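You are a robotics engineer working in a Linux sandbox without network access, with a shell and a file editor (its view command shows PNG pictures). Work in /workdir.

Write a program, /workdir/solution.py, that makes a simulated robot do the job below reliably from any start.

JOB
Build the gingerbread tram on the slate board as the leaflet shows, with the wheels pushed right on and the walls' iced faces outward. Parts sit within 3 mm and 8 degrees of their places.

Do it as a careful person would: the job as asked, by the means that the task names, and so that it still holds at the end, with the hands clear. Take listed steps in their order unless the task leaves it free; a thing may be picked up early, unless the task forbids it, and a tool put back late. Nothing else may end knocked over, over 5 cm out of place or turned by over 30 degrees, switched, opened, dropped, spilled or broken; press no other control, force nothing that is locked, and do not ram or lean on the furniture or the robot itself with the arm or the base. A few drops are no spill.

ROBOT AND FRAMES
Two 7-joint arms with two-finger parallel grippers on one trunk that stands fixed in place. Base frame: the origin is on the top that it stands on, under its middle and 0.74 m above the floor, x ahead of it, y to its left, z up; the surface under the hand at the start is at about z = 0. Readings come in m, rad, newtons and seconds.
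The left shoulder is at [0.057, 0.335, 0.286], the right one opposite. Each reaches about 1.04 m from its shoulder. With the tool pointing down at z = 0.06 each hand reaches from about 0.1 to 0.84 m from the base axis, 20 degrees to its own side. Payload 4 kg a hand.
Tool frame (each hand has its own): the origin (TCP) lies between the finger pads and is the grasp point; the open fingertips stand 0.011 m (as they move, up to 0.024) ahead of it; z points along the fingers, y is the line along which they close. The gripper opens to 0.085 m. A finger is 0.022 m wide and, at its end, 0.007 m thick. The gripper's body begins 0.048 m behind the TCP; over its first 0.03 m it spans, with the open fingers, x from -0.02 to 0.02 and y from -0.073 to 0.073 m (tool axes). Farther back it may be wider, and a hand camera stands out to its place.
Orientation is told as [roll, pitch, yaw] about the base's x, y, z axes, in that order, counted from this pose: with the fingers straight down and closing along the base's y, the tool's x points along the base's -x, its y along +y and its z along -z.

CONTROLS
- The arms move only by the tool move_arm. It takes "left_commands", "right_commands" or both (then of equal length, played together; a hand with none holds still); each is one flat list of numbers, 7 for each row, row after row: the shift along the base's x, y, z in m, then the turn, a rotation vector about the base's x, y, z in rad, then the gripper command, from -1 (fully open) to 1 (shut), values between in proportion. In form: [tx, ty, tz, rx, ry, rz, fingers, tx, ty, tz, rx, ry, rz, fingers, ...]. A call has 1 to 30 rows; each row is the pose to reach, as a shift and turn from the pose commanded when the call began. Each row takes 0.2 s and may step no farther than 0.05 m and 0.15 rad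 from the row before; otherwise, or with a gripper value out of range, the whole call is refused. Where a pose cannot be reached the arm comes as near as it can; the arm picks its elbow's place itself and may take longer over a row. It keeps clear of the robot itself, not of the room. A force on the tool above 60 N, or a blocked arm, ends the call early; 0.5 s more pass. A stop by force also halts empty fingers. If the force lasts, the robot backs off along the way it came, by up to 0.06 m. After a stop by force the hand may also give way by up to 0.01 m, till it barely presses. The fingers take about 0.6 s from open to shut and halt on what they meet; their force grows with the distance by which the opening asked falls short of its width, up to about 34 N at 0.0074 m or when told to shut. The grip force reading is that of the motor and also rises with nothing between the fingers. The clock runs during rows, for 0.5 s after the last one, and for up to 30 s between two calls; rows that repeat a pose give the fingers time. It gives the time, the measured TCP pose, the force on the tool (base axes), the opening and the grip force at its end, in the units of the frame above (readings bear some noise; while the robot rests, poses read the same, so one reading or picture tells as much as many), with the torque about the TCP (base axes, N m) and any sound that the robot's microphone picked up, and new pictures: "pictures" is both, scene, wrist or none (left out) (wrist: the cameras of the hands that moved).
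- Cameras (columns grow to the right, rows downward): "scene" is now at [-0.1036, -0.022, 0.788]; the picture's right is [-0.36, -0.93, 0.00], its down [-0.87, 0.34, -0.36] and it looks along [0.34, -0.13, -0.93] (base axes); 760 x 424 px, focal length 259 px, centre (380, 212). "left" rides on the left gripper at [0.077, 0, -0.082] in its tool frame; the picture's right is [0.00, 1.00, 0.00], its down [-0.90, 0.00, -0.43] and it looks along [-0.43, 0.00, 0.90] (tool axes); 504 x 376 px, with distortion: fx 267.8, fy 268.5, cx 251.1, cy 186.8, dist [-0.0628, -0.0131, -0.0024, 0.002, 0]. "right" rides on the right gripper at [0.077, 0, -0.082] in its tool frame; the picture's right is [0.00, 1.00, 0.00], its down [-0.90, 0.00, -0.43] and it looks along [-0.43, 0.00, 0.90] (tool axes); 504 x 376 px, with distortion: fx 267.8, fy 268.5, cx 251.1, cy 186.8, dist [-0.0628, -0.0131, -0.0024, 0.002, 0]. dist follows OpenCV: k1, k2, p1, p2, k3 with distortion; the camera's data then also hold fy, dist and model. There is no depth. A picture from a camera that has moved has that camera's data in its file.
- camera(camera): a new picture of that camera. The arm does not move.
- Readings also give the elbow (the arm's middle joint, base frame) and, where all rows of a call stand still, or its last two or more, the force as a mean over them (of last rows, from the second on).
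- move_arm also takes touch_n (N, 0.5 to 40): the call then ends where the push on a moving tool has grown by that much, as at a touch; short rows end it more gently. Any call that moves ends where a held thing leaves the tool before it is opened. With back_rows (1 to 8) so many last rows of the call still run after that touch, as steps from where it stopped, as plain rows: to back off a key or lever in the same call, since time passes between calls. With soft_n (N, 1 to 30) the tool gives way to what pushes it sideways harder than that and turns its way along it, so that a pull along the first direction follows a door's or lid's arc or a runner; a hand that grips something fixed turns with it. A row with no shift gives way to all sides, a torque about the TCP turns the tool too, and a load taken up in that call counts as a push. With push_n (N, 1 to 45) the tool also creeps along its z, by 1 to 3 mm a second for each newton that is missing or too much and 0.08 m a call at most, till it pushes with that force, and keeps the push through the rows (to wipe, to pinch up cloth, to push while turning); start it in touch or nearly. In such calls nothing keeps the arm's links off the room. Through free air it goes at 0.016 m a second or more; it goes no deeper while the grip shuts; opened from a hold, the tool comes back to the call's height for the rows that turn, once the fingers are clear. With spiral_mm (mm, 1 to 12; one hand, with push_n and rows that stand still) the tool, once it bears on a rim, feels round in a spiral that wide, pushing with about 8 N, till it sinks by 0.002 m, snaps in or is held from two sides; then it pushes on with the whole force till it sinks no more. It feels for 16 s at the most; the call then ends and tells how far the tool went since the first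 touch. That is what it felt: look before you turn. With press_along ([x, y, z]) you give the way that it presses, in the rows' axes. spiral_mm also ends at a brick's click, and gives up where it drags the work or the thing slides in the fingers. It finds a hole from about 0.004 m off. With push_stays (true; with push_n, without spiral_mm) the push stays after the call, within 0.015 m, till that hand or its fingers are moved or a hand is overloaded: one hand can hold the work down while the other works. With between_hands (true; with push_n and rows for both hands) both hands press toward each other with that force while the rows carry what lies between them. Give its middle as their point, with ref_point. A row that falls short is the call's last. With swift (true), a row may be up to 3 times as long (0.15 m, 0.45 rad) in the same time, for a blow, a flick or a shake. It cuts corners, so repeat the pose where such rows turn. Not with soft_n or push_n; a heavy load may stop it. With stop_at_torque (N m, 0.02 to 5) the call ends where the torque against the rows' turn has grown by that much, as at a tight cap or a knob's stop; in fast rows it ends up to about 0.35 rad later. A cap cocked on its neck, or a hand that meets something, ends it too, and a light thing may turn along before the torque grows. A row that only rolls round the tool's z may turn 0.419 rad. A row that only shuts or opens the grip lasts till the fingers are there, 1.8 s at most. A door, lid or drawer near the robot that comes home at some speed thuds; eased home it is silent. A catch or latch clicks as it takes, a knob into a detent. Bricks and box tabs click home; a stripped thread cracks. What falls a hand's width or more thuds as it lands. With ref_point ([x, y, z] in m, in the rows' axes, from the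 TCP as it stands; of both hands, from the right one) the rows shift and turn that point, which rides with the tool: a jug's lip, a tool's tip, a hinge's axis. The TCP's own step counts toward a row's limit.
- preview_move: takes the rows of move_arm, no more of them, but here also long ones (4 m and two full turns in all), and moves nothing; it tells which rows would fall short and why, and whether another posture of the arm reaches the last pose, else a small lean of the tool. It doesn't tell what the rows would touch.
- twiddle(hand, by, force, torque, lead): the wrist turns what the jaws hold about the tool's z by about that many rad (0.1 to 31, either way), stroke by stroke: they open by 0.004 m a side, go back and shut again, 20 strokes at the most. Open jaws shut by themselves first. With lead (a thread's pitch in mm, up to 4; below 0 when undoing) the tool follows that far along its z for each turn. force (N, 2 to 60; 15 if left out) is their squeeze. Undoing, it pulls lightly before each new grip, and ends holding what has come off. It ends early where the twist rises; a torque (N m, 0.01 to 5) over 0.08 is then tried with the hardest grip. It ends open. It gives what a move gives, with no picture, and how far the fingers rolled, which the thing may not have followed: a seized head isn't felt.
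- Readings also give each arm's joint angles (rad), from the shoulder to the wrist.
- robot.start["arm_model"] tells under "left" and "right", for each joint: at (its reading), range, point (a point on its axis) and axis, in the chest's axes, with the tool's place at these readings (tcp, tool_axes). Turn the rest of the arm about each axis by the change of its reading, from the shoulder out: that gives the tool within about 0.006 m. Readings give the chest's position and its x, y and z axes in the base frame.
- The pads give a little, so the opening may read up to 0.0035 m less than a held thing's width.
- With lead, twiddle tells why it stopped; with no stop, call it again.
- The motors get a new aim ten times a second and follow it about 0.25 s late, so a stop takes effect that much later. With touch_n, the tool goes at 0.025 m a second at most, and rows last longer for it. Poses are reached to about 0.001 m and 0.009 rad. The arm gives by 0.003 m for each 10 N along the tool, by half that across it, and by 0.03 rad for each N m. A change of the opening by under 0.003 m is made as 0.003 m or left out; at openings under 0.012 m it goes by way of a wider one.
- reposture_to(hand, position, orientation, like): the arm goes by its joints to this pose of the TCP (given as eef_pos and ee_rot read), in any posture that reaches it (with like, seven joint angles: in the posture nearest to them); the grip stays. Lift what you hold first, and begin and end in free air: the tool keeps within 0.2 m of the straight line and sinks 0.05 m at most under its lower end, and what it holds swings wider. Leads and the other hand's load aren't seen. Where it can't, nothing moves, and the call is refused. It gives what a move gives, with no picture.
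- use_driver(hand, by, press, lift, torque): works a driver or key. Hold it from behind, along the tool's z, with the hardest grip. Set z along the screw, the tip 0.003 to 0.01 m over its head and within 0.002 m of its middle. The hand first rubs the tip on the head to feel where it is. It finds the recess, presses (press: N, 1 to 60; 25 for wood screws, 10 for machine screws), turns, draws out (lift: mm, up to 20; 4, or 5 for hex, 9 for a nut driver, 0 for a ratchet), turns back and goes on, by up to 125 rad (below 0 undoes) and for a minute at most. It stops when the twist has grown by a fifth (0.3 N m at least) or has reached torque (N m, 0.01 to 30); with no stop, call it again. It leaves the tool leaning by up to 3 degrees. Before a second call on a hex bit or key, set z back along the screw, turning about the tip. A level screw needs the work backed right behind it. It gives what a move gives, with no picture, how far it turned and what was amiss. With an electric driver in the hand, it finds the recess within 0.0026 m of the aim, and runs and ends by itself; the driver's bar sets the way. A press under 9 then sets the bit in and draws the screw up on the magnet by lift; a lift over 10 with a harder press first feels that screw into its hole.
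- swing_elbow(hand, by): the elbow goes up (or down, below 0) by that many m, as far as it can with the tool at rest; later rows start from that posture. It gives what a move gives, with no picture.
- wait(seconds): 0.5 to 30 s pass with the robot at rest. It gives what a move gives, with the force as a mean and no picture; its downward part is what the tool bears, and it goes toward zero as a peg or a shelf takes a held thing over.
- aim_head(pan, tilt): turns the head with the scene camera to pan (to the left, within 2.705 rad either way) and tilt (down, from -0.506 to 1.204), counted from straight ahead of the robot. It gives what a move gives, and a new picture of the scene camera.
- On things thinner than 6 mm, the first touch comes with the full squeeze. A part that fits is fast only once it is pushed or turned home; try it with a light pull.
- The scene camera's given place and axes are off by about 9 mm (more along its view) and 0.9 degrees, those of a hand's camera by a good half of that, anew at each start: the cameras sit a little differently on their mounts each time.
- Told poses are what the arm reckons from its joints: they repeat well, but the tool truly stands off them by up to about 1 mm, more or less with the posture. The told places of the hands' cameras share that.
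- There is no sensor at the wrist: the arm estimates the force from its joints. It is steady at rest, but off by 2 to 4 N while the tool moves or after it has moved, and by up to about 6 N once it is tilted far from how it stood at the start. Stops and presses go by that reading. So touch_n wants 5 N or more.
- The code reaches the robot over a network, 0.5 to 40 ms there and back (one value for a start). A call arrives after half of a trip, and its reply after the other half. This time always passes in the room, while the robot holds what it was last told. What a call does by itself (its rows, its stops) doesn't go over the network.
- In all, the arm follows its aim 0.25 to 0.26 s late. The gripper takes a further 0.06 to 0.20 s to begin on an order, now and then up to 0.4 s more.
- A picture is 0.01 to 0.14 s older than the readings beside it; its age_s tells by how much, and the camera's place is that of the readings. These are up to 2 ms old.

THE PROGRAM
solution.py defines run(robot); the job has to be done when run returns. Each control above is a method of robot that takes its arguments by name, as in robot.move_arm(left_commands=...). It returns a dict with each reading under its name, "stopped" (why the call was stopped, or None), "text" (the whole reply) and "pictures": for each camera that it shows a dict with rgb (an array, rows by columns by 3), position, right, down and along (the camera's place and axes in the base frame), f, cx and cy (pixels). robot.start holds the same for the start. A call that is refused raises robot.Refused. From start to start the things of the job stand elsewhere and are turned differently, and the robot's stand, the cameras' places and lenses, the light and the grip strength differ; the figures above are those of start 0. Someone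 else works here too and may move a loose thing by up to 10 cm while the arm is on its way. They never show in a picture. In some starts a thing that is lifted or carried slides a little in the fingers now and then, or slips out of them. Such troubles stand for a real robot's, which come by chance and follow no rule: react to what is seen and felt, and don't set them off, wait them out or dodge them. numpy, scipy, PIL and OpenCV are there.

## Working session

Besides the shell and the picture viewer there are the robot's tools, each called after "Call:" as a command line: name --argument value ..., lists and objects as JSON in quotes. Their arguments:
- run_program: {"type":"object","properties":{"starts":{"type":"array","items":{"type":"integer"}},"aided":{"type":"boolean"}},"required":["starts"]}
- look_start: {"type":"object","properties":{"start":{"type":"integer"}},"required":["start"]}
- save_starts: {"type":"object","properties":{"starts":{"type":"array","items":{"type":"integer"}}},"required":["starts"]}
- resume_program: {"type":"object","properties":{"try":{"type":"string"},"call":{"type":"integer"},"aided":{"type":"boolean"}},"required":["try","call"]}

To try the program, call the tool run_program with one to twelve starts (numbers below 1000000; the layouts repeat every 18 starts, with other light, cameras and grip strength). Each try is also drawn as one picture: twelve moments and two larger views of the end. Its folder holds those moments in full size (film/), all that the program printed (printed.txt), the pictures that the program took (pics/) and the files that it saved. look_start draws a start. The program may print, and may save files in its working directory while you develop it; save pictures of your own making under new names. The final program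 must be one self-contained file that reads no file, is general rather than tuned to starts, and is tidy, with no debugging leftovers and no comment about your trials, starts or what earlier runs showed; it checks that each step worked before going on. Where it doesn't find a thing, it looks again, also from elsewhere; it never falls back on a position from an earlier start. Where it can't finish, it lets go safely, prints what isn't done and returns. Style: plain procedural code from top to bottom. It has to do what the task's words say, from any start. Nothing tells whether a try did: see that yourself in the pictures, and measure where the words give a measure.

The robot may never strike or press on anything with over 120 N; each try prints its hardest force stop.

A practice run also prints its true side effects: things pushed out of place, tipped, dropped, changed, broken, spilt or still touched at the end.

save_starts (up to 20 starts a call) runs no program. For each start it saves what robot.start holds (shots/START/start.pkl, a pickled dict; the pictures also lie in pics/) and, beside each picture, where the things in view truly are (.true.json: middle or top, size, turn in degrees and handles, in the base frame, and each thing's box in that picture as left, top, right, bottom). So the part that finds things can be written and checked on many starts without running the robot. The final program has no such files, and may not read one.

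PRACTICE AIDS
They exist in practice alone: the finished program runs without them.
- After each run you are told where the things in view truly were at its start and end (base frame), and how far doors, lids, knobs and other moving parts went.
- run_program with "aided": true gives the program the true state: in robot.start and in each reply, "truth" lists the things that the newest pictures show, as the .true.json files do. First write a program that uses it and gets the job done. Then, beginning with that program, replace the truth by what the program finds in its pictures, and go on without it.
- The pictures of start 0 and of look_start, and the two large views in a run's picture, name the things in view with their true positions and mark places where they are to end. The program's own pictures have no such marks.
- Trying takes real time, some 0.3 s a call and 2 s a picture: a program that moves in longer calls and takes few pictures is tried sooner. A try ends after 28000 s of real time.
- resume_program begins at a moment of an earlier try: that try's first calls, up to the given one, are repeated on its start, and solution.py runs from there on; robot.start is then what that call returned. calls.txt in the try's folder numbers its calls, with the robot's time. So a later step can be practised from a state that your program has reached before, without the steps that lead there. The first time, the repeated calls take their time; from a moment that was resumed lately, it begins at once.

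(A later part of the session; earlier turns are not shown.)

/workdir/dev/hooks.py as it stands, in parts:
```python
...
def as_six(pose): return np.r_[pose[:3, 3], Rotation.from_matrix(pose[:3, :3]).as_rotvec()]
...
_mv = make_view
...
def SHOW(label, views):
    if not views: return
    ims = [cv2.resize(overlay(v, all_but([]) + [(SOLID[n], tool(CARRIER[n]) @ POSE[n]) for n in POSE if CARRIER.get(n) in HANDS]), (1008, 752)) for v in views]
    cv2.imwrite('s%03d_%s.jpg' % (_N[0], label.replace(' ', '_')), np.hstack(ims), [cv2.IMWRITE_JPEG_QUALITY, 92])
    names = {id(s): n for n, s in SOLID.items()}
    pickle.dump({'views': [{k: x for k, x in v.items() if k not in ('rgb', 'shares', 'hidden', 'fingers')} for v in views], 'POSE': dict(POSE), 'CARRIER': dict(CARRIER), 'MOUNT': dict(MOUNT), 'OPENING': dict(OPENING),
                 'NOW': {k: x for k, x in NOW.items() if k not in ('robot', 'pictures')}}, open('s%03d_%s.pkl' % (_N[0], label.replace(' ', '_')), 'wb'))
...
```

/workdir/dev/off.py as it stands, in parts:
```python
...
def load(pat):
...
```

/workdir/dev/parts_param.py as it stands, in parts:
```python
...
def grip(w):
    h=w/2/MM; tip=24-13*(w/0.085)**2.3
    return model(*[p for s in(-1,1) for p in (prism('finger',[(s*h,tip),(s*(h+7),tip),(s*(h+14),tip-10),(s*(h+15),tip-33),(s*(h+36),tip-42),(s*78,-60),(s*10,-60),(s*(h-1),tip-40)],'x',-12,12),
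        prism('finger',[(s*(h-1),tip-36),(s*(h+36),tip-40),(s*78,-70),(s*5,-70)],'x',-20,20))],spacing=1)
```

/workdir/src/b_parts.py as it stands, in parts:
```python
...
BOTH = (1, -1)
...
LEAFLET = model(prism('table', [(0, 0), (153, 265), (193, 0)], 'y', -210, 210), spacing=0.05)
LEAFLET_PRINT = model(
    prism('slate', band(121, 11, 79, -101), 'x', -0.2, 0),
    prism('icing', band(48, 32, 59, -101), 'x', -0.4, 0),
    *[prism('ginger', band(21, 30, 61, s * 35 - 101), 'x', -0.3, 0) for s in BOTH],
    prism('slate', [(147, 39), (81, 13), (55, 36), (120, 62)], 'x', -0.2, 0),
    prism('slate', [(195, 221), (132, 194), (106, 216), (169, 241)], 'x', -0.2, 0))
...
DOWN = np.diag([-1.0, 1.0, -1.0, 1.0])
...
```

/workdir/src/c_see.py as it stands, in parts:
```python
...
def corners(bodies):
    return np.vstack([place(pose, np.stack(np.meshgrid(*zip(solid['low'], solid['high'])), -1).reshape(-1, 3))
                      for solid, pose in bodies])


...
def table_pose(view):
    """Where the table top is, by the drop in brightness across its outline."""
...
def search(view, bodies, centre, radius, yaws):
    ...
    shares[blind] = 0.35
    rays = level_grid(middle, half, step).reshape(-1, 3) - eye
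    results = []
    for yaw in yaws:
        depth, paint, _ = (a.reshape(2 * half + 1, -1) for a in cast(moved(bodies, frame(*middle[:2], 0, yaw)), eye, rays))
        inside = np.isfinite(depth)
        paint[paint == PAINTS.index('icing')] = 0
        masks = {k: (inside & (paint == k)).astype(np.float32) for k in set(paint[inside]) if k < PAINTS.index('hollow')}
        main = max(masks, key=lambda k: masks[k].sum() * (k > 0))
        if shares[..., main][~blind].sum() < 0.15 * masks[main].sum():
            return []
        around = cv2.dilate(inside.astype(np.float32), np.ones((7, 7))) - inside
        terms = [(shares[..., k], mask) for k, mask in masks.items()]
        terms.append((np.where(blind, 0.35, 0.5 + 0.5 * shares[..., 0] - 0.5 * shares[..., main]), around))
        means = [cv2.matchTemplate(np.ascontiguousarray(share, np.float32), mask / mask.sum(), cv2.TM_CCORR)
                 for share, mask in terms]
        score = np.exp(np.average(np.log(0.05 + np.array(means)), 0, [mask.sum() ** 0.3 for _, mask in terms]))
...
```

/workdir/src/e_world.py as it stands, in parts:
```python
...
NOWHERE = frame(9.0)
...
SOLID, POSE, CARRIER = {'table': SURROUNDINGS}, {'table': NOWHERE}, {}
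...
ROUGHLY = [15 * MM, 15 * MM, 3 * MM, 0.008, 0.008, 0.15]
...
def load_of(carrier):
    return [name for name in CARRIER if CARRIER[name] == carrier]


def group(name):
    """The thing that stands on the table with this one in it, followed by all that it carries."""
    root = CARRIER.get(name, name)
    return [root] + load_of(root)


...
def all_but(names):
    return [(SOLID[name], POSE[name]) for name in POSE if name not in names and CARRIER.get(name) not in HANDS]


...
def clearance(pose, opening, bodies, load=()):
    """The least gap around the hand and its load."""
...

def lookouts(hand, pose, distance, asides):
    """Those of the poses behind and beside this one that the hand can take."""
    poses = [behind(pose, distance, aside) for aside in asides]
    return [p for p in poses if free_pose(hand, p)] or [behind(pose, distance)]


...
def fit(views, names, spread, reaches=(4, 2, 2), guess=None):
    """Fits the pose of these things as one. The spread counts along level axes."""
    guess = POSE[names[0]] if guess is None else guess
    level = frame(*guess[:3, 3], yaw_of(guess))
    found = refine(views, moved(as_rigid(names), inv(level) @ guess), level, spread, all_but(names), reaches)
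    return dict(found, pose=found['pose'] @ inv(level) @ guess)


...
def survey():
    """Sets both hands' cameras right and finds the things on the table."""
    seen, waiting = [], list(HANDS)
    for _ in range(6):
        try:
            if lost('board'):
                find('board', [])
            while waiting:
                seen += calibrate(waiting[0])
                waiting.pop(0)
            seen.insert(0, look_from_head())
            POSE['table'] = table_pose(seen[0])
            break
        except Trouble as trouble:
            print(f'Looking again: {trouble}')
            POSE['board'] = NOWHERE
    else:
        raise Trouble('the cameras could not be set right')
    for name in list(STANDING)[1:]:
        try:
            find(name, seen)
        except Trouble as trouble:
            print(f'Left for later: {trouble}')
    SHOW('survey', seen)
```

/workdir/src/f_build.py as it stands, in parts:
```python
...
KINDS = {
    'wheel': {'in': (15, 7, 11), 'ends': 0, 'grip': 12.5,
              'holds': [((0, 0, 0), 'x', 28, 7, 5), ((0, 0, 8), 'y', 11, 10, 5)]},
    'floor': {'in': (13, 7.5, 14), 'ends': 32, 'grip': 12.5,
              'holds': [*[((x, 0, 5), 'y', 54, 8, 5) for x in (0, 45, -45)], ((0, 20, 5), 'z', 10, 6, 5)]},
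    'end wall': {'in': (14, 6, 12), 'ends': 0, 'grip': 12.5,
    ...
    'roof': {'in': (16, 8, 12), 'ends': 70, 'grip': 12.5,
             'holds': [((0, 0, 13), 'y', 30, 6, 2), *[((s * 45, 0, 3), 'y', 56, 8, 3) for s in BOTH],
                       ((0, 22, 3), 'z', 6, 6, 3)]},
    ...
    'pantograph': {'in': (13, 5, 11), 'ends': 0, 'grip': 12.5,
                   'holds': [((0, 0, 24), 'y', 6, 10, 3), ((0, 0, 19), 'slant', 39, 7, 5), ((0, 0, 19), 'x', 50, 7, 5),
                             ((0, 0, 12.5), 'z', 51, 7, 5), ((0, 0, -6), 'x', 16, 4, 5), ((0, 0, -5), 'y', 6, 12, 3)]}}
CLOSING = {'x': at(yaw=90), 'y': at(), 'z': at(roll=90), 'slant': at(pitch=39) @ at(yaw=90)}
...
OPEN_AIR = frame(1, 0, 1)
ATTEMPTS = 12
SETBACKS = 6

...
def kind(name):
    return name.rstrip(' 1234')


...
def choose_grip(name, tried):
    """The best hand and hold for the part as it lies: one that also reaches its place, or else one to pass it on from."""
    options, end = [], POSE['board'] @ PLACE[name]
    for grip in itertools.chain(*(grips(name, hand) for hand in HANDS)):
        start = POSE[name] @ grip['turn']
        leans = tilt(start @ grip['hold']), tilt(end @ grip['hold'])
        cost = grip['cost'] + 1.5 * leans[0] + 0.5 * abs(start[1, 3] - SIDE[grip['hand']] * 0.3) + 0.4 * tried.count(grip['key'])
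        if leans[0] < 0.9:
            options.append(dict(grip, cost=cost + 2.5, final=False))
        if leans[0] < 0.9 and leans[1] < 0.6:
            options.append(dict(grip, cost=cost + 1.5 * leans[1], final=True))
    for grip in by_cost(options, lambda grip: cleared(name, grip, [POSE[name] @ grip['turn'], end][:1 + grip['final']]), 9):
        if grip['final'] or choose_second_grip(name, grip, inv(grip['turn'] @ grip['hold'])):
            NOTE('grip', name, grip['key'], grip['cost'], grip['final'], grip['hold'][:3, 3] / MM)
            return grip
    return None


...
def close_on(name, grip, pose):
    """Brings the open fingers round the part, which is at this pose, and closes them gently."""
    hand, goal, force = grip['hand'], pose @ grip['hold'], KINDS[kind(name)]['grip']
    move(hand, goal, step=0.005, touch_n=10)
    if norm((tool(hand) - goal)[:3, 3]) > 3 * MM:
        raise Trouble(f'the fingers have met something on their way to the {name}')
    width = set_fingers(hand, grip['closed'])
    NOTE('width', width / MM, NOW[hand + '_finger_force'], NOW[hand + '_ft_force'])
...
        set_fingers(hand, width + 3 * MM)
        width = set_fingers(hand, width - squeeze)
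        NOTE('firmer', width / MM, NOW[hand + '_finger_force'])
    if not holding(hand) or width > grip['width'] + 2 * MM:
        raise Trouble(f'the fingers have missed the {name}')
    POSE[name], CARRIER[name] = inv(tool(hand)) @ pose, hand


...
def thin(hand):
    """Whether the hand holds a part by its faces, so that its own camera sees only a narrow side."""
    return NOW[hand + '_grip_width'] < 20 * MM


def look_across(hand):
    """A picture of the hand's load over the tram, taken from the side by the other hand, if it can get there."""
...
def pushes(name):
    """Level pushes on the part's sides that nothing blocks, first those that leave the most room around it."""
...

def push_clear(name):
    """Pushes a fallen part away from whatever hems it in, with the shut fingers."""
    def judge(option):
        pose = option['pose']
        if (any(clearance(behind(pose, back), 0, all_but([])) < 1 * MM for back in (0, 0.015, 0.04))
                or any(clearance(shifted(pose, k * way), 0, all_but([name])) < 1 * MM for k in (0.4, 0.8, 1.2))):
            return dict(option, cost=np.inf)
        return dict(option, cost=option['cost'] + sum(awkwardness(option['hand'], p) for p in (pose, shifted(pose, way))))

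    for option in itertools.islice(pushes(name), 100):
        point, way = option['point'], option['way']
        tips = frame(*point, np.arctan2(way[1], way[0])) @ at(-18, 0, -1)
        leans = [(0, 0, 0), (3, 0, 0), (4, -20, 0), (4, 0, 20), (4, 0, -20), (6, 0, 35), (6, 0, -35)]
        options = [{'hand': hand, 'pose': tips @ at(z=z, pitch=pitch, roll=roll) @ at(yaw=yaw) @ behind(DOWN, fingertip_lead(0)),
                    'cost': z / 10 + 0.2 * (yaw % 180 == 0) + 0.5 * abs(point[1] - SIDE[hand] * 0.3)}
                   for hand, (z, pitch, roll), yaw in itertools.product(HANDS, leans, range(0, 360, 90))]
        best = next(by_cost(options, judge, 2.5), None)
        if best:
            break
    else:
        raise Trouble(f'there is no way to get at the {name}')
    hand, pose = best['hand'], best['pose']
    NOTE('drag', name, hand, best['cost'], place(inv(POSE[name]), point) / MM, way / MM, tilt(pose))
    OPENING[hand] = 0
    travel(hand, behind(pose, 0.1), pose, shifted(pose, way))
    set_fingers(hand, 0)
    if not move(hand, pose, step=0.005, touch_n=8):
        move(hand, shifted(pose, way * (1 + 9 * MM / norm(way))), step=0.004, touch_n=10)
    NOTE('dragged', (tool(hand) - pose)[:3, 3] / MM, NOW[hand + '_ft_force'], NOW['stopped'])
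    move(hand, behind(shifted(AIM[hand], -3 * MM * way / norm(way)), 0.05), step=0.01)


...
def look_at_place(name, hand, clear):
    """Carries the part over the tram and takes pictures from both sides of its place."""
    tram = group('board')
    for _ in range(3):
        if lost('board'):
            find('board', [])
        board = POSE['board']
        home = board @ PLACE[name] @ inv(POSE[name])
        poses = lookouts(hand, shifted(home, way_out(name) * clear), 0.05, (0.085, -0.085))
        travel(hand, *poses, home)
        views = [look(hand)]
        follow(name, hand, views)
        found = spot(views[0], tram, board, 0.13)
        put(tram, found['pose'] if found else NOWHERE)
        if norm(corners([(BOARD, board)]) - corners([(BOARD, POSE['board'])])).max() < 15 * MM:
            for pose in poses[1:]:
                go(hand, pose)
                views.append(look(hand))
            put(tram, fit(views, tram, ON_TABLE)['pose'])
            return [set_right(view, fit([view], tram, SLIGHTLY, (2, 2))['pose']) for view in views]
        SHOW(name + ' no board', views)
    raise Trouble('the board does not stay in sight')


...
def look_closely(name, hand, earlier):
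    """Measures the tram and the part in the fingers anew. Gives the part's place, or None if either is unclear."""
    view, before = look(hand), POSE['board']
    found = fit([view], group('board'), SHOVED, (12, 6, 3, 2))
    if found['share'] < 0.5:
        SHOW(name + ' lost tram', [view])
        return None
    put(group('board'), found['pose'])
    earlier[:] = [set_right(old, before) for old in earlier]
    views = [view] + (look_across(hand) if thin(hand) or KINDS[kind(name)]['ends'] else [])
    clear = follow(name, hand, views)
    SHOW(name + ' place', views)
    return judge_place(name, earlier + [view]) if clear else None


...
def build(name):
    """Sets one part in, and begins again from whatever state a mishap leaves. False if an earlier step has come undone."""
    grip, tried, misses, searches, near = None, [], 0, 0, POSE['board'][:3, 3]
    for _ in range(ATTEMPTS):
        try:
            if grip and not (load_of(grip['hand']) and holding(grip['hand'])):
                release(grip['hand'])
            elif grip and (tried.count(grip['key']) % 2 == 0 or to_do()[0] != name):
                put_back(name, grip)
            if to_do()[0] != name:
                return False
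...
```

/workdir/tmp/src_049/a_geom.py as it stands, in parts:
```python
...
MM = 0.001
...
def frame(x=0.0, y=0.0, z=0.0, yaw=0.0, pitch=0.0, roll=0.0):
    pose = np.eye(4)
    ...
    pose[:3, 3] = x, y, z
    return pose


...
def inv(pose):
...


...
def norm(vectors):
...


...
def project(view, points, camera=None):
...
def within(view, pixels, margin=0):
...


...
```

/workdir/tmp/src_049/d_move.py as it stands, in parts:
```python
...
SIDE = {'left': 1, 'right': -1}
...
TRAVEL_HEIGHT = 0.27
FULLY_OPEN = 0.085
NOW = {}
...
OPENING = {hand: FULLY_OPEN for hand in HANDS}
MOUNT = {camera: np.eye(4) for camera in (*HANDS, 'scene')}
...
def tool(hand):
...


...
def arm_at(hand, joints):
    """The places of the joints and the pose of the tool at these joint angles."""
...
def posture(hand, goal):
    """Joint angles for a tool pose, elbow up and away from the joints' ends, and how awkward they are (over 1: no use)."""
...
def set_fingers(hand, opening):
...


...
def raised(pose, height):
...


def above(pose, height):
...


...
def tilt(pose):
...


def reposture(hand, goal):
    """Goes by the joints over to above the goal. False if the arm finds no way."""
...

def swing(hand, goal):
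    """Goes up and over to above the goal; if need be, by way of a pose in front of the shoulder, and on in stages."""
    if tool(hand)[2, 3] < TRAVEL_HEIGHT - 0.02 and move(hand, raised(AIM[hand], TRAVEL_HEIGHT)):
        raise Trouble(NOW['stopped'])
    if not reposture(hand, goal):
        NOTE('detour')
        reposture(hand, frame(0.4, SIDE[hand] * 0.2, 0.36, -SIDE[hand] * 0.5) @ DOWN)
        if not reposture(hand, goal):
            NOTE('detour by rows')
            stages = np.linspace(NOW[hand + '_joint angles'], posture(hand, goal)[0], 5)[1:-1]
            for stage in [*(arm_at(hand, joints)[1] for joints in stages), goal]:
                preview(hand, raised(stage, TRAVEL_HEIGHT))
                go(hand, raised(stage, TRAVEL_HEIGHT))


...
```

```bash
cd /workdir; awk -F'[][ ]' '$2>=197 && $2<=385' runs/050_start150/log.txt | grep -vE "pushed|caught|held|place|finger room|across|shows|spot" | sed -E 's/ +/ /g; s/ \[\(.*//' | cut -c1-150; sed -n 1,3p runs/050_start150/calls.txt | cut -c1-300; ls runs/050_start150/pics | wc -l
```

```text
[197 452/622] stray [327.25 -88.82 33. ] 0.483
[197 452/630] fallen wheel 4 (0.86, 86) [326.46 -86.17 26.05] up [-0.27 -0.01 -0.96]
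[197 452/631] is home wheel 4 19.958 84.452
[197 452/639] grip wheel 4 ('right', 0, 0, 0, 8.3, 180) 1.228 True [ 0. 8.3 15.99]
[204 476/648] glance wheel 4 [ 1.27 -1.99 0.67 43.79 0.67 -1.88] 0.875 84
[207 481/650] width 26.800 11.700 [-0.3, 0.6, -0.9]
[228 507/681] CHECK wheel 4 [ 0.03 -0.08 -0.48 -8.98 1.01 4.53] 0.436 24 True
[228 507/689] grip floor ('left', 0, 1, 0, 0, 0) 0.415 True [ 0. 0. 20.92]
[236 528/703] part floor [ 0. 0.01 0.01 0.55 -0.48 0.03] 0.915 989 z -0.304
[239 533/706] width 52.700 14.100 [-0.4, 0.1, 0.0]
[256 564/750] stray [ 125.45 -149.85 3. ] 0.595
[265 586/787] stray [ 125.45 -149.85 3. ] 0.622
[265 586/801] fallen floor (0.94, 1116) [ 126.69 -150.36 12.56] up [-0. 0.02 1. ]
[265 586/802] is home floor -45.057 199.084
[265 586/810] grip floor ('left', 0, 0, 0, 0, 0) 0.391 True [ 0. 0. 19.92]
[272 612/820] glance floor [ -0.93 0.03 -1.17 -20.19 2.95 6.14] 0.904 492
[275 616/822] width 52.700 15.000 [-1.5, 1.6, -0.7]
[278 620/824] DROP floor move_arm [ 127.1 -150.5 30.1] board [-123.42 155.67 30.47]
[291 644/867] stray [ 123.97 -150.5 3. ] 0.614
[300 670/914] stray [ 123.97 -150.5 3. ] 0.622
[300 670/930] fallen floor (0.97, 1224) [ 126.6 -150.69 12.7 ] up [-0. 0.01 1. ]
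[300 670/930] is home floor -44.914 199.283
[300 670/943] grip floor ('left', 0, 0, 0, 0, 180) 0.658 True [ 0. 0. 19.92]
[307 698/955] glance floor [-1.63 -0.54 -0.65 -5.85 -4.55 6.51] 0.911 492
[310 703/957] width 52.700 14.400 [-3.3, 2.7, 0.5]
[316 720/970] SLID floor [ 0.31 0.73 6.58 -1.33 -2.9 0.12] 0.682 302 0.387 1
[334 749/1004] CHECK floor [ 0.11 -0.3 0.53 -0.23 2. 4.33] 0.901 782 True
[334 749/1021] grip end wall 1 ('left', 1, 0, 0, 0, 180) 1.569 True [ 0. 0. 70.97]
[341 772/1032] part end wall 1 [-0.02 -0.3 0.09 -4.19 0.5 5.47] 0.869 279 z 2.332
[344 777/1035] width 5.600 29.500 [-0.5, 1.1, 1.9]
[353 795/1051] DROP end wall 1 move_arm [289.7 21. 195.8] board [ 53.21 -0.23 196.21]
[369 818/1103] stray [286.57 27.25 99. ] 0.102
[382 848/1165] stray [283.57 16.75 129. ] 0.065
[382 848/1187] fallen end wall 1 (0.9, 409) [289.45 23.56 99.64] up [-0. 0. 1.]
[382 848/1190] is home end wall 1 13.041 14.450
[382 848/1193] grip end wall 1 ('right', 0, 0, 0, 0, 180) 0.343 True [ 0. 0. 51.55]
1 0.9 s move_arm
2 11.8 s reposture_to
3 22.5 s reposture_to
546
```

```bash
cd /workdir; ls runs/050_start150/pics | sed -n '150,156p'; cat runs/050_start150/pics/$(ls runs/050_start150/pics | grep json | sed -n 80p) | head -c 600; echo; cat > tmp/m7.py <<'E'
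exec(open('/workdir/dev/off.py').read())
import json
from PIL import Image
def NOTE(*a): pass
run=sys.argv[1]
f=sorted(glob.glob('/workdir/runs/'+run+'/s*_survey.pkl'))[0]; load(f[len('/workdir/runs/'):-4]); names=group('leaflet')
for k in list(POSE):
    if k not in names: POSE[k]=NOWHERE
out=[]
for j in sorted(glob.glob('/workdir/runs/'+run+'/pics/*.json'),key=lambda f:int(f.split('/')[-1].split('_')[0])):
    n,cam=j.split('/')[-1][:-5].split('_')[:2]
    if not int(sys.argv[2])<=int(n)<=int(sys.argv[3]) or 'true' in j: continue
    p=json.load(open(j)); p['rgb']=np.array(Image.open(j[:-5]+'.png').convert('RGB'))
    v=_mv(p,MOUNT[cam]); c=corners([(LEAFLET_PRINT,POSE['print'])])
    if within(v,project(v,c)).mean()<0.2: continue
    best=max((fit([v],names,ROUGHLY,(10,6,3,2),POSE['leaflet']@frame(dx,0,0,dx*3.3)) for dx in (0,0.018,0.037)),key=merit)
    if best['share']>0.4 and best['count']>40:
        d=as_six(inv(POSE['leaflet'])@best['pose'])/MM; out.append('%s%s:%.0f,%.0f'%(n,cam[0],d[0],d[5]))
print(' '.join(out))
E
python tmp/m7.py 050_start150 200 600
```

```text
294_right.png
296_right.json
296_right.png
298_right.json
298_right.png
306_left.json
306_left.png
{"position": [0.1299, -0.0339, 0.3796], "right": [0.9994, -0.0373, -0.0009], "down": [-0.0333, -0.9025, 0.4295], "along": [-0.0168, -0.4291, -0.9031], "f": 267.8, "cx": 251.1, "cy": 186.8, "fy": 268.5, "dist": [-0.0628, -0.0131, -0.0024, 0.002, 0], "model": "radial", "age_s": 0.031}
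204r:1,-5 206r:1,-4 208r:-0,-3 210r:0,-10 212r:2,-10 219l:-0,1 221l:-2,2 223l:-1,-1 225l:1,-3 242r:38,115 245r:38,121 284r:38,116 294r:35,115 296r:38,116 323r:39,114 331r:36,114 333r:38,116 353l:38,125 357l:36,123 359r:40,114 362l:21,123 363r:39,114 369l:38,125 400l:37,125 402l:39,126 404l:39,123 406l:36,123 408l:34,130 413l:38,123 415l:36,127 417l:37,129 420l:39,125 422l:39,124 428r:37,118 437r:38,113 439r:37,119 442r:37,119 448r:35,126 453r:38,115 455r:36,120 461l:36,143 463l:37,147 473l:36,118 475l:38,124 477l:37,121 481l:37,117 486l:37,117 488l:38,125 506r:38,122 508r:38,117 510r:38,116 512l:33,131 515r:38,114 516l:33,131 523r:38,118 525r:38,115 541r:38,120 545r:38,118 552r:39,119 554r:39,116 556r:38,123 558r:39,117 560r:39,116 564r:38,114 566r:38,117 568r:39,114 572r:37,120 579l:37,126 590l:39,120 592l:37,124 594l:37,126 596r:40,113 599l:39,116 600r:40,113
```

```bash
cd /workdir; for n in 212 219 221 223 225 227 229 231 233 235 238 240 242 245; do for f in runs/050_start150/pics/${n}_*.json; do [ -f $f ] && echo "$(basename $f) $(cut -c1-120 $f)"; done; done; ls runs/050_start150/pics | grep json | awk -F_ '$1>=212 && $1<=245' | tr '\n' ' '; awk -F'[][ ]' '$2>=140 && $2<=236' runs/050_start150/log.txt | grep -E "grip|DROP|stray|detour|REFUSED|CHECK|glance" | sed -E 's/ +/ /g; s/ \[\(.*//' | cut -c1-150; sed -n 186,232p runs/050_start150/calls.txt | tr '\n' ';'
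```

```text
212_right.json {"position": [0.4762, -0.287, 0.3792], "right": [-0.9991, 0.0433, -0.0001], "down": [0.039, 0.9008, 0.4326], "along": [0
219_left.json {"position": [0.3237, -0.1788, 0.2881], "right": [-0.9991, 0.0419, 0.0032], "down": [0.0392, 0.9013, 0.4315], "along": [
221_left.json {"position": [0.2057, -0.2327, 0.2877], "right": [-0.9992, 0.0419, -0.0032], "down": [0.0364, 0.9013, 0.4318], "along": 
223_left.json {"position": [0.2114, -0.0871, 0.2883], "right": [-0.9992, 0.0408, -0.0024], "down": [0.0359, 0.902, 0.4303], "along": [
225_left.json {"position": [0.4376, -0.2419, 0.288], "right": [-0.9992, 0.0417, -0.0023], "down": [0.0367, 0.9017, 0.4308], "along": [
233_right.json {"position": [0.4119, -0.0809, 0.1494], "right": [0.0637, -0.998, 0.0009], "down": [-0.8952, -0.0567, 0.4421], "along": 
242_right.json {"position": [0.4093, -0.0923, 0.1791], "right": [-0.0383, -0.9993, -0.0071], "down": [-0.9056, 0.0317, 0.423], "along":
245_right.json {"position": [0.4154, 0.0776, 0.1802], "right": [-0.039, -0.9993, -0.0072], "down": [-0.9053, 0.0324, 0.4235], "along": 
212_right.json 219_left.json 221_left.json 223_left.json 225_left.json 233_right.json 242_right.json 245_right.json [153 378/515] CHECK wheel 3 [ 0.08 -0.07 -0.27 -14.37 -0.13 3.67] 0.451 23 True
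[153 378/523] grip wheel 4 ('right', 0, 8, 0, 8.3, 180) 1.253 True [ 0. 8.3 16.49]
[170 403/540] DROP wheel 4 move_arm [333.5 -87.2 200.8] board [-52.84 -47.64 200.58]
[185 425/587] stray [327.25 -90.32 39. ] 0.364
[185 425/587] stray [327.25 134.67 15. ] 0.051
[197 452/622] stray [327.25 -88.82 33. ] 0.483
[197 452/639] grip wheel 4 ('right', 0, 0, 0, 8.3, 180) 1.228 True [ 0. 8.3 15.99]
[204 476/648] glance wheel 4 [ 1.27 -1.99 0.67 43.79 0.67 -1.88] 0.875 84
[228 507/681] CHECK wheel 4 [ 0.03 -0.08 -0.48 -8.98 1.01 4.53] 0.436 24 True
[228 507/689] grip floor ('left', 0, 1, 0, 0, 0) 0.415 True [ 0. 0. 20.92]
186 438.2 s reposture_to;187 443.4 s reposture_to;188 443.4 s preview_move;189 444.6 s move_arm;190 445.5 s move_arm;191 445.5 s camera;192 447.2 s move_arm;193 447.3 s camera;194 449.1 s move_arm;195 449.1 s camera;196 451.6 s move_arm;197 451.6 s camera;198 463.4 s move_arm;199 469.2 s reposture_to;200 473.8 s reposture_to;201 473.8 s preview_move;202 475.4 s move_arm;203 476.5 s move_arm;204 476.5 s camera;205 477.5 s move_arm;206 479.4 s move_arm;207 480.6 s move_arm;208 482.7 s move_arm;209 484.8 s move_arm;210 485.8 s reposture_to;211 485.8 s preview_move;212 487.5 s move_arm;213 487.6 s camera;214 489.6 s move_arm;215 489.6 s camera;216 492.0 s move_arm;217 492.0 s camera;218 493.9 s move_arm;219 495.0 s move_arm;220 497.9 s move_arm;221 497.9 s camera;222 501.5 s move_arm;223 502.6 s move_arm;224 504.1 s move_arm;225 505.4 s move_arm;226 505.4 s camera;227 507.0 s move_arm;228 507.0 s camera;229 512.8 s move_arm;230 518.4 s reposture_to;231 524.9 s reposture_to;232 524.9 s preview_move;
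```

```bash
cd /workdir; cat > tmp/m8.py <<'E'
exec(open('/workdir/dev/off.py').read())
import json
from PIL import Image
def NOTE(*a): pass
for run in sys.argv[1:]:
    run=run.split('/')[-1]
    f=sorted(glob.glob('/workdir/runs/'+run+'/s*_survey.pkl'))
    if not f: continue
    load(f[0][len('/workdir/runs/'):-4]); names=group('leaflet')
    for k in list(POSE):
        if k not in names: POSE[k]=NOWHERE
    out=[]
    for j in sorted(glob.glob('/workdir/runs/'+run+'/pics/*.json'),key=lambda f:-int(f.split('/')[-1].split('_')[0])):
        n,cam=j.split('/')[-1][:-5].split('_')[:2]
        if 'true' in j or cam not in MOUNT: continue
        p=json.load(open(j)); p['rgb']=np.array(Image.open(j[:-5]+'.png').convert('RGB'))
        v=_mv(p,MOUNT[cam]); c=corners([(LEAFLET_PRINT,POSE['print'])])
        if within(v,project(v,c)).mean()<0.3: continue
        best=max((fit([v],names,ROUGHLY,(10,6,3,2),POSE['leaflet']@frame(dx)) for dx in (0,0.018,0.037)),key=merit)
        if best['share']>0.5 and best['count']>60:
            d=as_six(inv(POSE['leaflet'])@best['pose'])/MM; out.append('%s:%.0f,%.0f,%.0f'%(n,d[0],d[1],d[5]))
            if len(out)==2: break
    print(run[:3],run[9:],(POSE['leaflet'][:2,3]/MM).round(),' '.join(out),flush=True)
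E
nproc; ls -d runs/04[5689]_start* runs/050_start* | xargs -P 4 -n 4 python tmp/m8.py | sort | column -c 200
```

```text
2bash: column: command not found
```

```bash
cd /workdir; ls -d runs/04[5689]_start* runs/050_start* | OMP_NUM_THREADS=1 xargs -P 2 -n 6 python tmp/m8.py | sort | paste - - | cut -c1-160
```

```text
045 100 [ 564. -165.] 1122:-2,2,-7 1120:-3,3,-0	045 101 [547. 165.] 540:-1,0,-3 536:-1,0,-3
045 102 [588. -30.] 512:-5,-1,-5 508:-4,-1,-5	045 103 [600. -43.] 501:-2,4,0 485:-2,4,3
045 104 [568.  65.] 532:-0,-0,6 528:0,-0,5	045 105 [584.  33.] 551:4,0,-7 547:3,0,-7
045 106 [596.  14.] 552:0,0,-14 548:0,0,-15	045 107 [585. -41.] 540:-1,2,-7 536:-1,2,-7
045 108 [572.  57.] 637:-2,-2,-3 632:-2,-2,3	045 109 [607.   2.] 584:-2,-2,-1 468:-2,1,0
045 110 [567.  14.] 525:-5,0,8 523:-5,-1,11	045 7 [556. 114.] 534:-3,-1,-2 528:-3,-1,-2
046 111 [535. -91.] 565:-8,2,9 563:-7,3,9	046 112 [566.  45.] 927:-3,-1,-5 861:-3,-1,-5
046 113 [574. -27.] 572:-1,-1,-7 565:-1,-1,-7	046 114 [395.  94.] 927:-3,21,14 923:-2,17,16
046 115 [557. 117.] 579:-2,-0,-12 573:-2,-0,-12	046 116 [581. 149.] 575:-3,2,-12 573:-3,3,-19
046 117 [612.  47.] 539:-5,-2,-4 521:-5,-2,-1	046 118 [ 560. -163.] 677:1,-1,-7 673:2,-1,-18
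046 119 [546. 164.] 543:-1,1,-9 537:-1,1,-9	046 120 [586. -29.] 565:0,1,-1 557:0,-2,1
046 121 [597. -43.] 702:1,1,-8 604:-0,4,2	046 122 [570.  65.] 1200:-1,1,-13 1194:-1,1,-15
048 112 [566.  44.] 567:-4,1,-2 565:-4,-0,-0	048 114 [395.  94.] 613:-0,0,-10 606:-2,1,3
048 122 [571.  65.] 600:-3,1,-7 596:-3,1,-9	048 123 [584.  34.] 547:-1,-1,-8 540:-1,-1,-9
048 124 [597.  16.] 830:0,-1,1 825:-0,-0,0	048 125 [583. -44.] 521:-1,1,-22 516:-1,1,-23
048 126 [574.  57.] 519:-4,-1,-3 514:-4,-1,-2	048 127 [611.   2.] 563:-4,1,-0 436:-5,2,2
048 128 [561.  13.] 584:0,-0,0 567:-0,-0,-1	048 129 [533. -89.] 573:-3,3,-0 571:-1,2,4
048 130 [562.  47.] 584:-2,-1,-1 582:-4,-2,0	048 131 [573. -27.] 617:-2,1,1 610:-2,1,2
049 132 [396.  95.] 708:6,-23,45 598:1,-1,2	049 133 [559. 114.] 463:-6,3,1 434:-4,1,1
049 134 [583. 151.] 1057:-6,2,-1 1053:-5,-1,-0	049 135 [608.  45.] 679:-1,1,-6 663:-1,1,-5
049 136 [ 563. -164.] 659:-1,-1,0 657:-2,-1,5	049 137 [546. 166.] 854:-4,-0,-13 850:-3,-0,-13
049 138 [589. -30.] 903:-3,-2,-1 901:-4,-1,3	049 139 [601. -42.] 676:-1,2,-3 672:0,2,-11
049 140 [574.  66.] 1008:-5,-1,-4 1006:-5,-1,2	049 141 [586.  31.] 721:-1,2,-11 706:2,3,-2
049 142 [598.  14.] 1147:-0,0,-12 1143:-0,-0,-12	049 143 [583. -43.] 516:-2,1,-8 495:-5,1,1
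050 144 [576.  56.] 836:-5,0,-2 834:-5,1,2	050 145 [607.   0.] 577:-1,3,-17 570:-6,2,-11
050 146 [561.  14.] 657:-3,-1,8 651:-3,-1,8	050 147 [532. -90.] 803:-4,2,3 801:-2,2,9
050 149 [592. -21.] 640:-24,-5,-2 632:-25,-5,5	050 150 [393.  94.] 1002:40,10,127 998:38,14,129
050 151 [557. 115.] 1189:-2,1,-17 1168:-3,-0,-11	050 152 [580. 153.] 771:-1,-3,-7 769:-2,-3,-17
050 153 [607.  48.] 884:-2,-1,-8 867:-1,-1,-10	050 154 [ 562. -164.] 720:1,0,3 718:-1,1,7
050 155 [549. 164.] 1203:-2,1,-5 1198:-2,1,-5	
```

```bash
cd /workdir; cat > tmp/m9.py <<'E'
exec(open('/workdir/dev/off.py').read())
load('050_start150/s197_around')
def path(hand,a,b):
    for j in np.linspace(a,b,14):
        p=arm_at(hand,j)[1]; print((p[:3,3]/MM).round(), 'tilt %.2f'%tilt(p), ['%.0f'%(clearance(above(p,-d),FULLY_OPEN,[(LEAFLET,POSE['leaflet'])])/MM) for d in (0,0.02)])
print(NOW['left_joint angles'],tool('left')[:3,3])
spot_=frame(0.25,0.6,0.36,-1.2)@DOWN
a=posture('left',raised(tool('left'),0.27))[0]; print(a,posture('left',spot_)[0])
path('left',a,posture('left',spot_)[0])
print(); path('left',a,posture('left',frame(0.4,0.2,0.36,-0.5)@DOWN)[0])
E
python tmp/m9.py
```

```text
[0.911, 0.843, -0.007, 0.887, 0.007, 1.412, 0.695] [ 0.44 -0.17  0.21]
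[ 1.01  0.83  0.28  0.72 -0.2   1.61  0.79] [-0.96  0.04 -0.    1.65 -0.    1.45 -0.98]
[ 441. -165.  270.] tilt 0.00 ['259', '239']
[497. -91. 285.] tilt 0.01 ['1', '-3']
[539. -12. 298.] tilt 0.02 ['286', '24']
[566.  70. 310.] tilt 0.03 ['298', '8']
[578. 153. 321.] tilt 0.03 ['308', '288']
[577. 233. 331.] tilt 0.04 ['318', '298']
[563. 309. 340.] tilt 0.04 ['326', '306']
[538. 379. 347.] tilt 0.04 ['334', '314']
[503. 440. 353.] tilt 0.04 ['339', '319']
[460. 493. 357.] tilt 0.04 ['344', '324']
[411. 535. 360.] tilt 0.03 ['347', '327']
[359. 567. 361.] tilt 0.02 ['349', '329']
[304. 589. 361.] tilt 0.01 ['350', '330']
[250. 600. 360.] tilt 0.00 ['349', '329']

[ 441. -165.  270.] tilt 0.00 ['259', '239']
[ 446. -141.  283.] tilt 0.04 ['34', '24']
[ 450. -116.  297.] tilt 0.07 ['282', '30']
[453. -89. 310.] tilt 0.09 ['294', '61']
[456. -61. 322.] tilt 0.11 ['306', '286']
[456. -32. 334.] tilt 0.13 ['318', '298']
[456.  -2. 345.] tilt 0.14 ['330', '310']
[453.  28. 353.] tilt 0.14 ['340', '320']
[449.  58. 360.] tilt 0.13 ['347', '327']
[443.  89. 365.] tilt 0.12 ['350', '330']
[435. 118. 367.] tilt 0.10 ['352', '332']
[425. 147. 367.] tilt 0.07 ['353', '333']
[413. 174. 365.] tilt 0.04 ['352', '332']
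[400. 200. 360.] tilt 0.00 ['349', '329']
```

```bash
cd /workdir; awk '/grip wheel 4/{p=1} /grip floor/{p=0} p' runs/050_start151/log.txt | grep -vE "pushed|caught|held|place|finger room|across|shows|spot|stray" | sed -E 's/ +/ /g; s/ \[\(.*//' | cut -c1-330 | head -40; grep -c detour runs/050_start*/log.txt runs/048_start*/log.txt | sed 's/runs.//; s/.log.txt//' | tr '\n' ' '
```

```text
[193 444/650] grip wheel 4 ('right', 0, 8, 345, 11.5, 180) 3.057 True [ 0. 6.97 18.42]
[197 473/664] preview right hand would fall short: row 4, 5 (row 4: the arm would meet the other arm; short by 0.009 m and 0.0 rad; no clear posture reaches the last pose from here; it does with the tool turned by [0.244, 
[197 473/664] TROUBLE wheel 4 the right arm cannot get there
[200 476/721] grip wheel 4 ('right', 0, 8, 345, 11.5, 180) 3.457 True [ 0. 6.97 18.42]
[202 501/730] preview right hand would fall short: row 4, 5 (row 4: the arm would meet the other arm; short by 0.009 m and 0.0 rad; no clear posture reaches the last pose from here; it does with the tool turned by [0.244, 
[202 501/730] TROUBLE wheel 4 the right arm cannot get there
[205 504/910] grip wheel 4 ('right', 0, 0, 15, 8.3, 0) 3.614 True [ 0. 13.45 18.13]
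[207 535/919] preview right hand would fall short: row 4, 5 (row 4: the arm would meet the other arm; short by 0.035 m and 0.0 rad; no clear posture reaches the last pose from here; it does with the tool turned by [0.244, 
[207 535/919] TROUBLE wheel 4 the right arm cannot get there
[229 587/991] fallen wheel 4 (0.89, 42) [235.13 331.52 20.41] up [ 0.92 -0.03 0.4 ]
[229 587/991] is home wheel 4 -318.372 77.754
[229 587/1019] grip wheel 4 ('right', 0, 0, 0, 11.5, 0) 2.995 True [ 0. 11.5 16.99]
[235 618/1030] glance wheel 4 [ 0.79 -0.17 -0.28 7.68 -0.11 36.12] 0.869 73
[238 622/1032] width 26.500 14.700 [1.8, -0.4, 1.8]
[270 696/1166] fallen wheel 4 (0.94, 142) [518.69 190.57 13.36] up [ 1. -0.02 0.02]
[270 696/1167] is home wheel 4 -173.961 205.497
[270 696/1179] grip wheel 4 ('left', 0, 8, 0, 8.3, 180) 1.332 True [ 0. 8.3 16.99]
[276 724/1189] glance wheel 4 [ -0.55 0.35 0.12 15.69 -0.11 -18.02] 0.965 83
[279 728/1191] width 26.500 14.300 [2.0, -0.2, 0.5]
[282 732/1193] DROP wheel 4 move_arm [525.9 192.4 41.6] board [243.96 155.95 42.13]
[311 781/1297] fallen wheel 4 (0.89, 125) [518. 190.12 13.8 ] up [-0.08 -0.03 -1. ]
[311 781/1298] is home wheel 4 -173.514 204.766
[311 781/1307] grip wheel 4 ('left', 0, 0, 0, 8.3, 180) 1.358 True [ 0. 8.3 15.99]
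[317 800/1313] glance wheel 4 [ 0.61 0.17 0.07 34.55 1.67 -10.45] 0.961 98
[320 804/1315] width 26.500 15.100 [2.1, -1.3, 0.1]
[340 835/1352] CHECK wheel 4 [ 0.23 -0.1 -0.32 -1.53 2.25 6.35] 0.634 26 True
050_start144:0 050_start145:0 050_start146:1 050_start147:0 050_start148:0 050_start149:2 050_start150:2 050_start151:2 050_start152:0 050_start153:0 050_start154:1 050_start155:7 048_start112:0 048_start114:4 048_start122:1 048_start123:0 048_start124:0 048_start125:0 048_start126:0 048_start127:0 048_start128:2 048_start129:1 048_start130:0 048_start131:0 
```

```bash
cd /workdir; python - <<'E'
def sub(f,a,b):
    s=open(f).read(); assert s.count(a)==1,(f,a,s.count(a)); open(f,'w').write(s.replace(a,b))
# move swing/park/travel behind free_pose
s=open('src/d_move.py').read(); i=s.index('\n\ndef swing(hand, goal):'); block=s[i:]; open('src/d_move.py','w').write(s[:i])
block=block.replace('''def swing(hand, goal):''','''def clear_way(hand, goal):
    """Whether the hand and its load pass well over everything on their way by the joints to above the goal."""
    stages = np.linspace(NOW[hand + '_joint angles'], posture(hand, raised(goal, TRAVEL_HEIGHT))[0], 24)[1:-1]
    return all(clearance(above(arm_at(hand, joints)[1], -0.015), FULLY_OPEN, all_but([]), load_of(hand)) > 0 for joints in stages)


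def swing(hand, goal):''').replace('''    if not reposture(hand, goal):
        NOTE('detour')
''','''    NOTE('swing', hand, clear_way(hand, goal))
    if not (clear_way(hand, goal) and reposture(hand, goal)):
        NOTE('detour')
''')
f='src/e_world.py'
sub(f,"\n\ndef lookouts(hand, pose, distance, asides):",block+"\n\ndef lookouts(hand, pose, distance, asides):")
sub(f,"""            POSE['table'] = table_pose(seen[0])
""","")
sub(f,"""    SHOW('survey', seen)""","""    POSE['table'] = table_pose(seen[0])
    SHOW('survey', seen)""")
sub('src/c_see.py',"""        main = max(masks""","""        if not masks:
            continue
        main = max(masks""")
f='src/f_build.py'
sub(f,"""((0, 0, 19), 'slant', 39, 7, 5), ((0, 0, 19), 'x', 50, 7, 5),""","""((0, 0, 19), 'slant', 39, 7, 3.5), ((0, 0, 19), 'x', 50, 7, 3.5),""")
sub(f,"""((0, 0, 12.5), 'z', 51, 7, 5), ((0, 0, -6), 'x', 16, 4, 5),""","""((0, 0, 12.5), 'z', 51, 7, 3.5), ((0, 0, -6), 'x', 16, 4, 2.5),""")
sub(f,"""*[((s * 45, 0, 3), 'y', 56, 8, 3) for s in BOTH]""","""*[((s * 45, 0, 3), 'y', 56, 8, 2.5) for s in BOTH]""")
sub(f,"""    if NOW[hand + '_finger_force'] < 0.8 * force:
        squeeze = max(width - OPENING[hand], MM) * force / max(NOW[hand + '_finger_force'], 2.5)
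        set_fingers(hand, width + 3 * MM)
        width = set_fingers(hand, width - squeeze)
        NOTE""","""    for _ in range(3):
        if NOW[hand + '_finger_force'] > force - 2:
            break
        firmer = OPENING[hand] - (force - NOW[hand + '_finger_force']) / GRIP_STIFFNESS
        set_fingers(hand, width + 3 * MM)
        width = set_fingers(hand, firmer)
        NOTE""")
sub(f,"ATTEMPTS = 12\n","GRIP_STIFFNESS = 5.5 / MM\nATTEMPTS = 12\n")
sub(f,"""look_across(hand) if thin(hand) or KINDS[kind(name)]['ends'] else [])""","""look_across(hand) if thin(hand) or KINDS[kind(name)]['ends'] or name == 'pantograph' else [])""")
sub(f,"""        cost = grip['cost'] + 1.5 * leans[0] + 0.5 * abs(start[1, 3] - SIDE[grip['hand']] * 0.3) + 0.4 * tried.count(grip['key'])
""","""        cost = grip['cost'] + 1.5 * leans[0] + 0.5 * abs(start[1, 3] - SIDE[grip['hand']] * 0.3)
        cost += sum(0.3 * (key == grip['key']) + 0.2 * (key[0] == grip['hand']) for key in tried)
""")
sub(f,'''def push_clear(name):
    """Pushes a fallen part away from whatever hems it in, with the shut fingers."""''','''def push_clear(name, pushed):
    """Pushes a fallen part away from whatever hems it in, with the shut fingers, and not where it was pushed before."""''')
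sub(f,"""    for option in itertools.islice(pushes(name), 100):
""","""    untried = (option for option in pushes(name) if all(norm(option['point'] - old) > 0.015 for old in pushed))
    for option in itertools.islice(untried, 100):
""")
sub(f,"leans = [(0, 0, 0), (3, 0, 0),","leans = [(-3, 0, 0), (0, 0, 0), (3, 0, 0),")
sub(f,"""    hand, pose = best['hand'], best['pose']
""","""    hand, pose = best['hand'], best['pose']
    pushed.append(point)
""")
sub(f,"    grip, tried, misses, searches, near = None, [], 0, 0, POSE['board'][:3, 3]","    grip, tried, pushed, misses, searches, near = None, [], [], 0, 0, POSE['board'][:3, 3]")
sub(f,"push_clear(name)\n","push_clear(name, pushed)\n")
E
dev/build.sh dev/guard.py; tail -c 300 src/d_move.py; ls runs/050_start151/*.pkl | sed -n 12,22p
```

```text
unused: []
1931 solution.py
d else high
    if stopped:
        raise Trouble(stopped)
    return True


def preview(hand, *goals):
    call('preview_move', **rows_through(hand, goals, 0.1))
    if 'fall short' in NOW['text']:
        NOTE('preview', NOW['text'][:200])
        raise Refusal(f'the {hand} arm cannot get there')
runs/050_start151/s1050_pantograph_trouble.pkl
runs/050_start151/s1064_around.pkl
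runs/050_start151/s1077_around.pkl
runs/050_start151/s1077_pantograph_close.pkl
runs/050_start151/s1077_pantograph_fallen.pkl
runs/050_start151/s1098_around.pkl
runs/050_start151/s1112_around.pkl
runs/050_start151/s1112_pantograph_close.pkl
runs/050_start151/s1112_pantograph_fallen.pkl
runs/050_start151/s111_wheel_2_place.pkl
runs/050_start151/s1132_pantograph_meet.pkl
```

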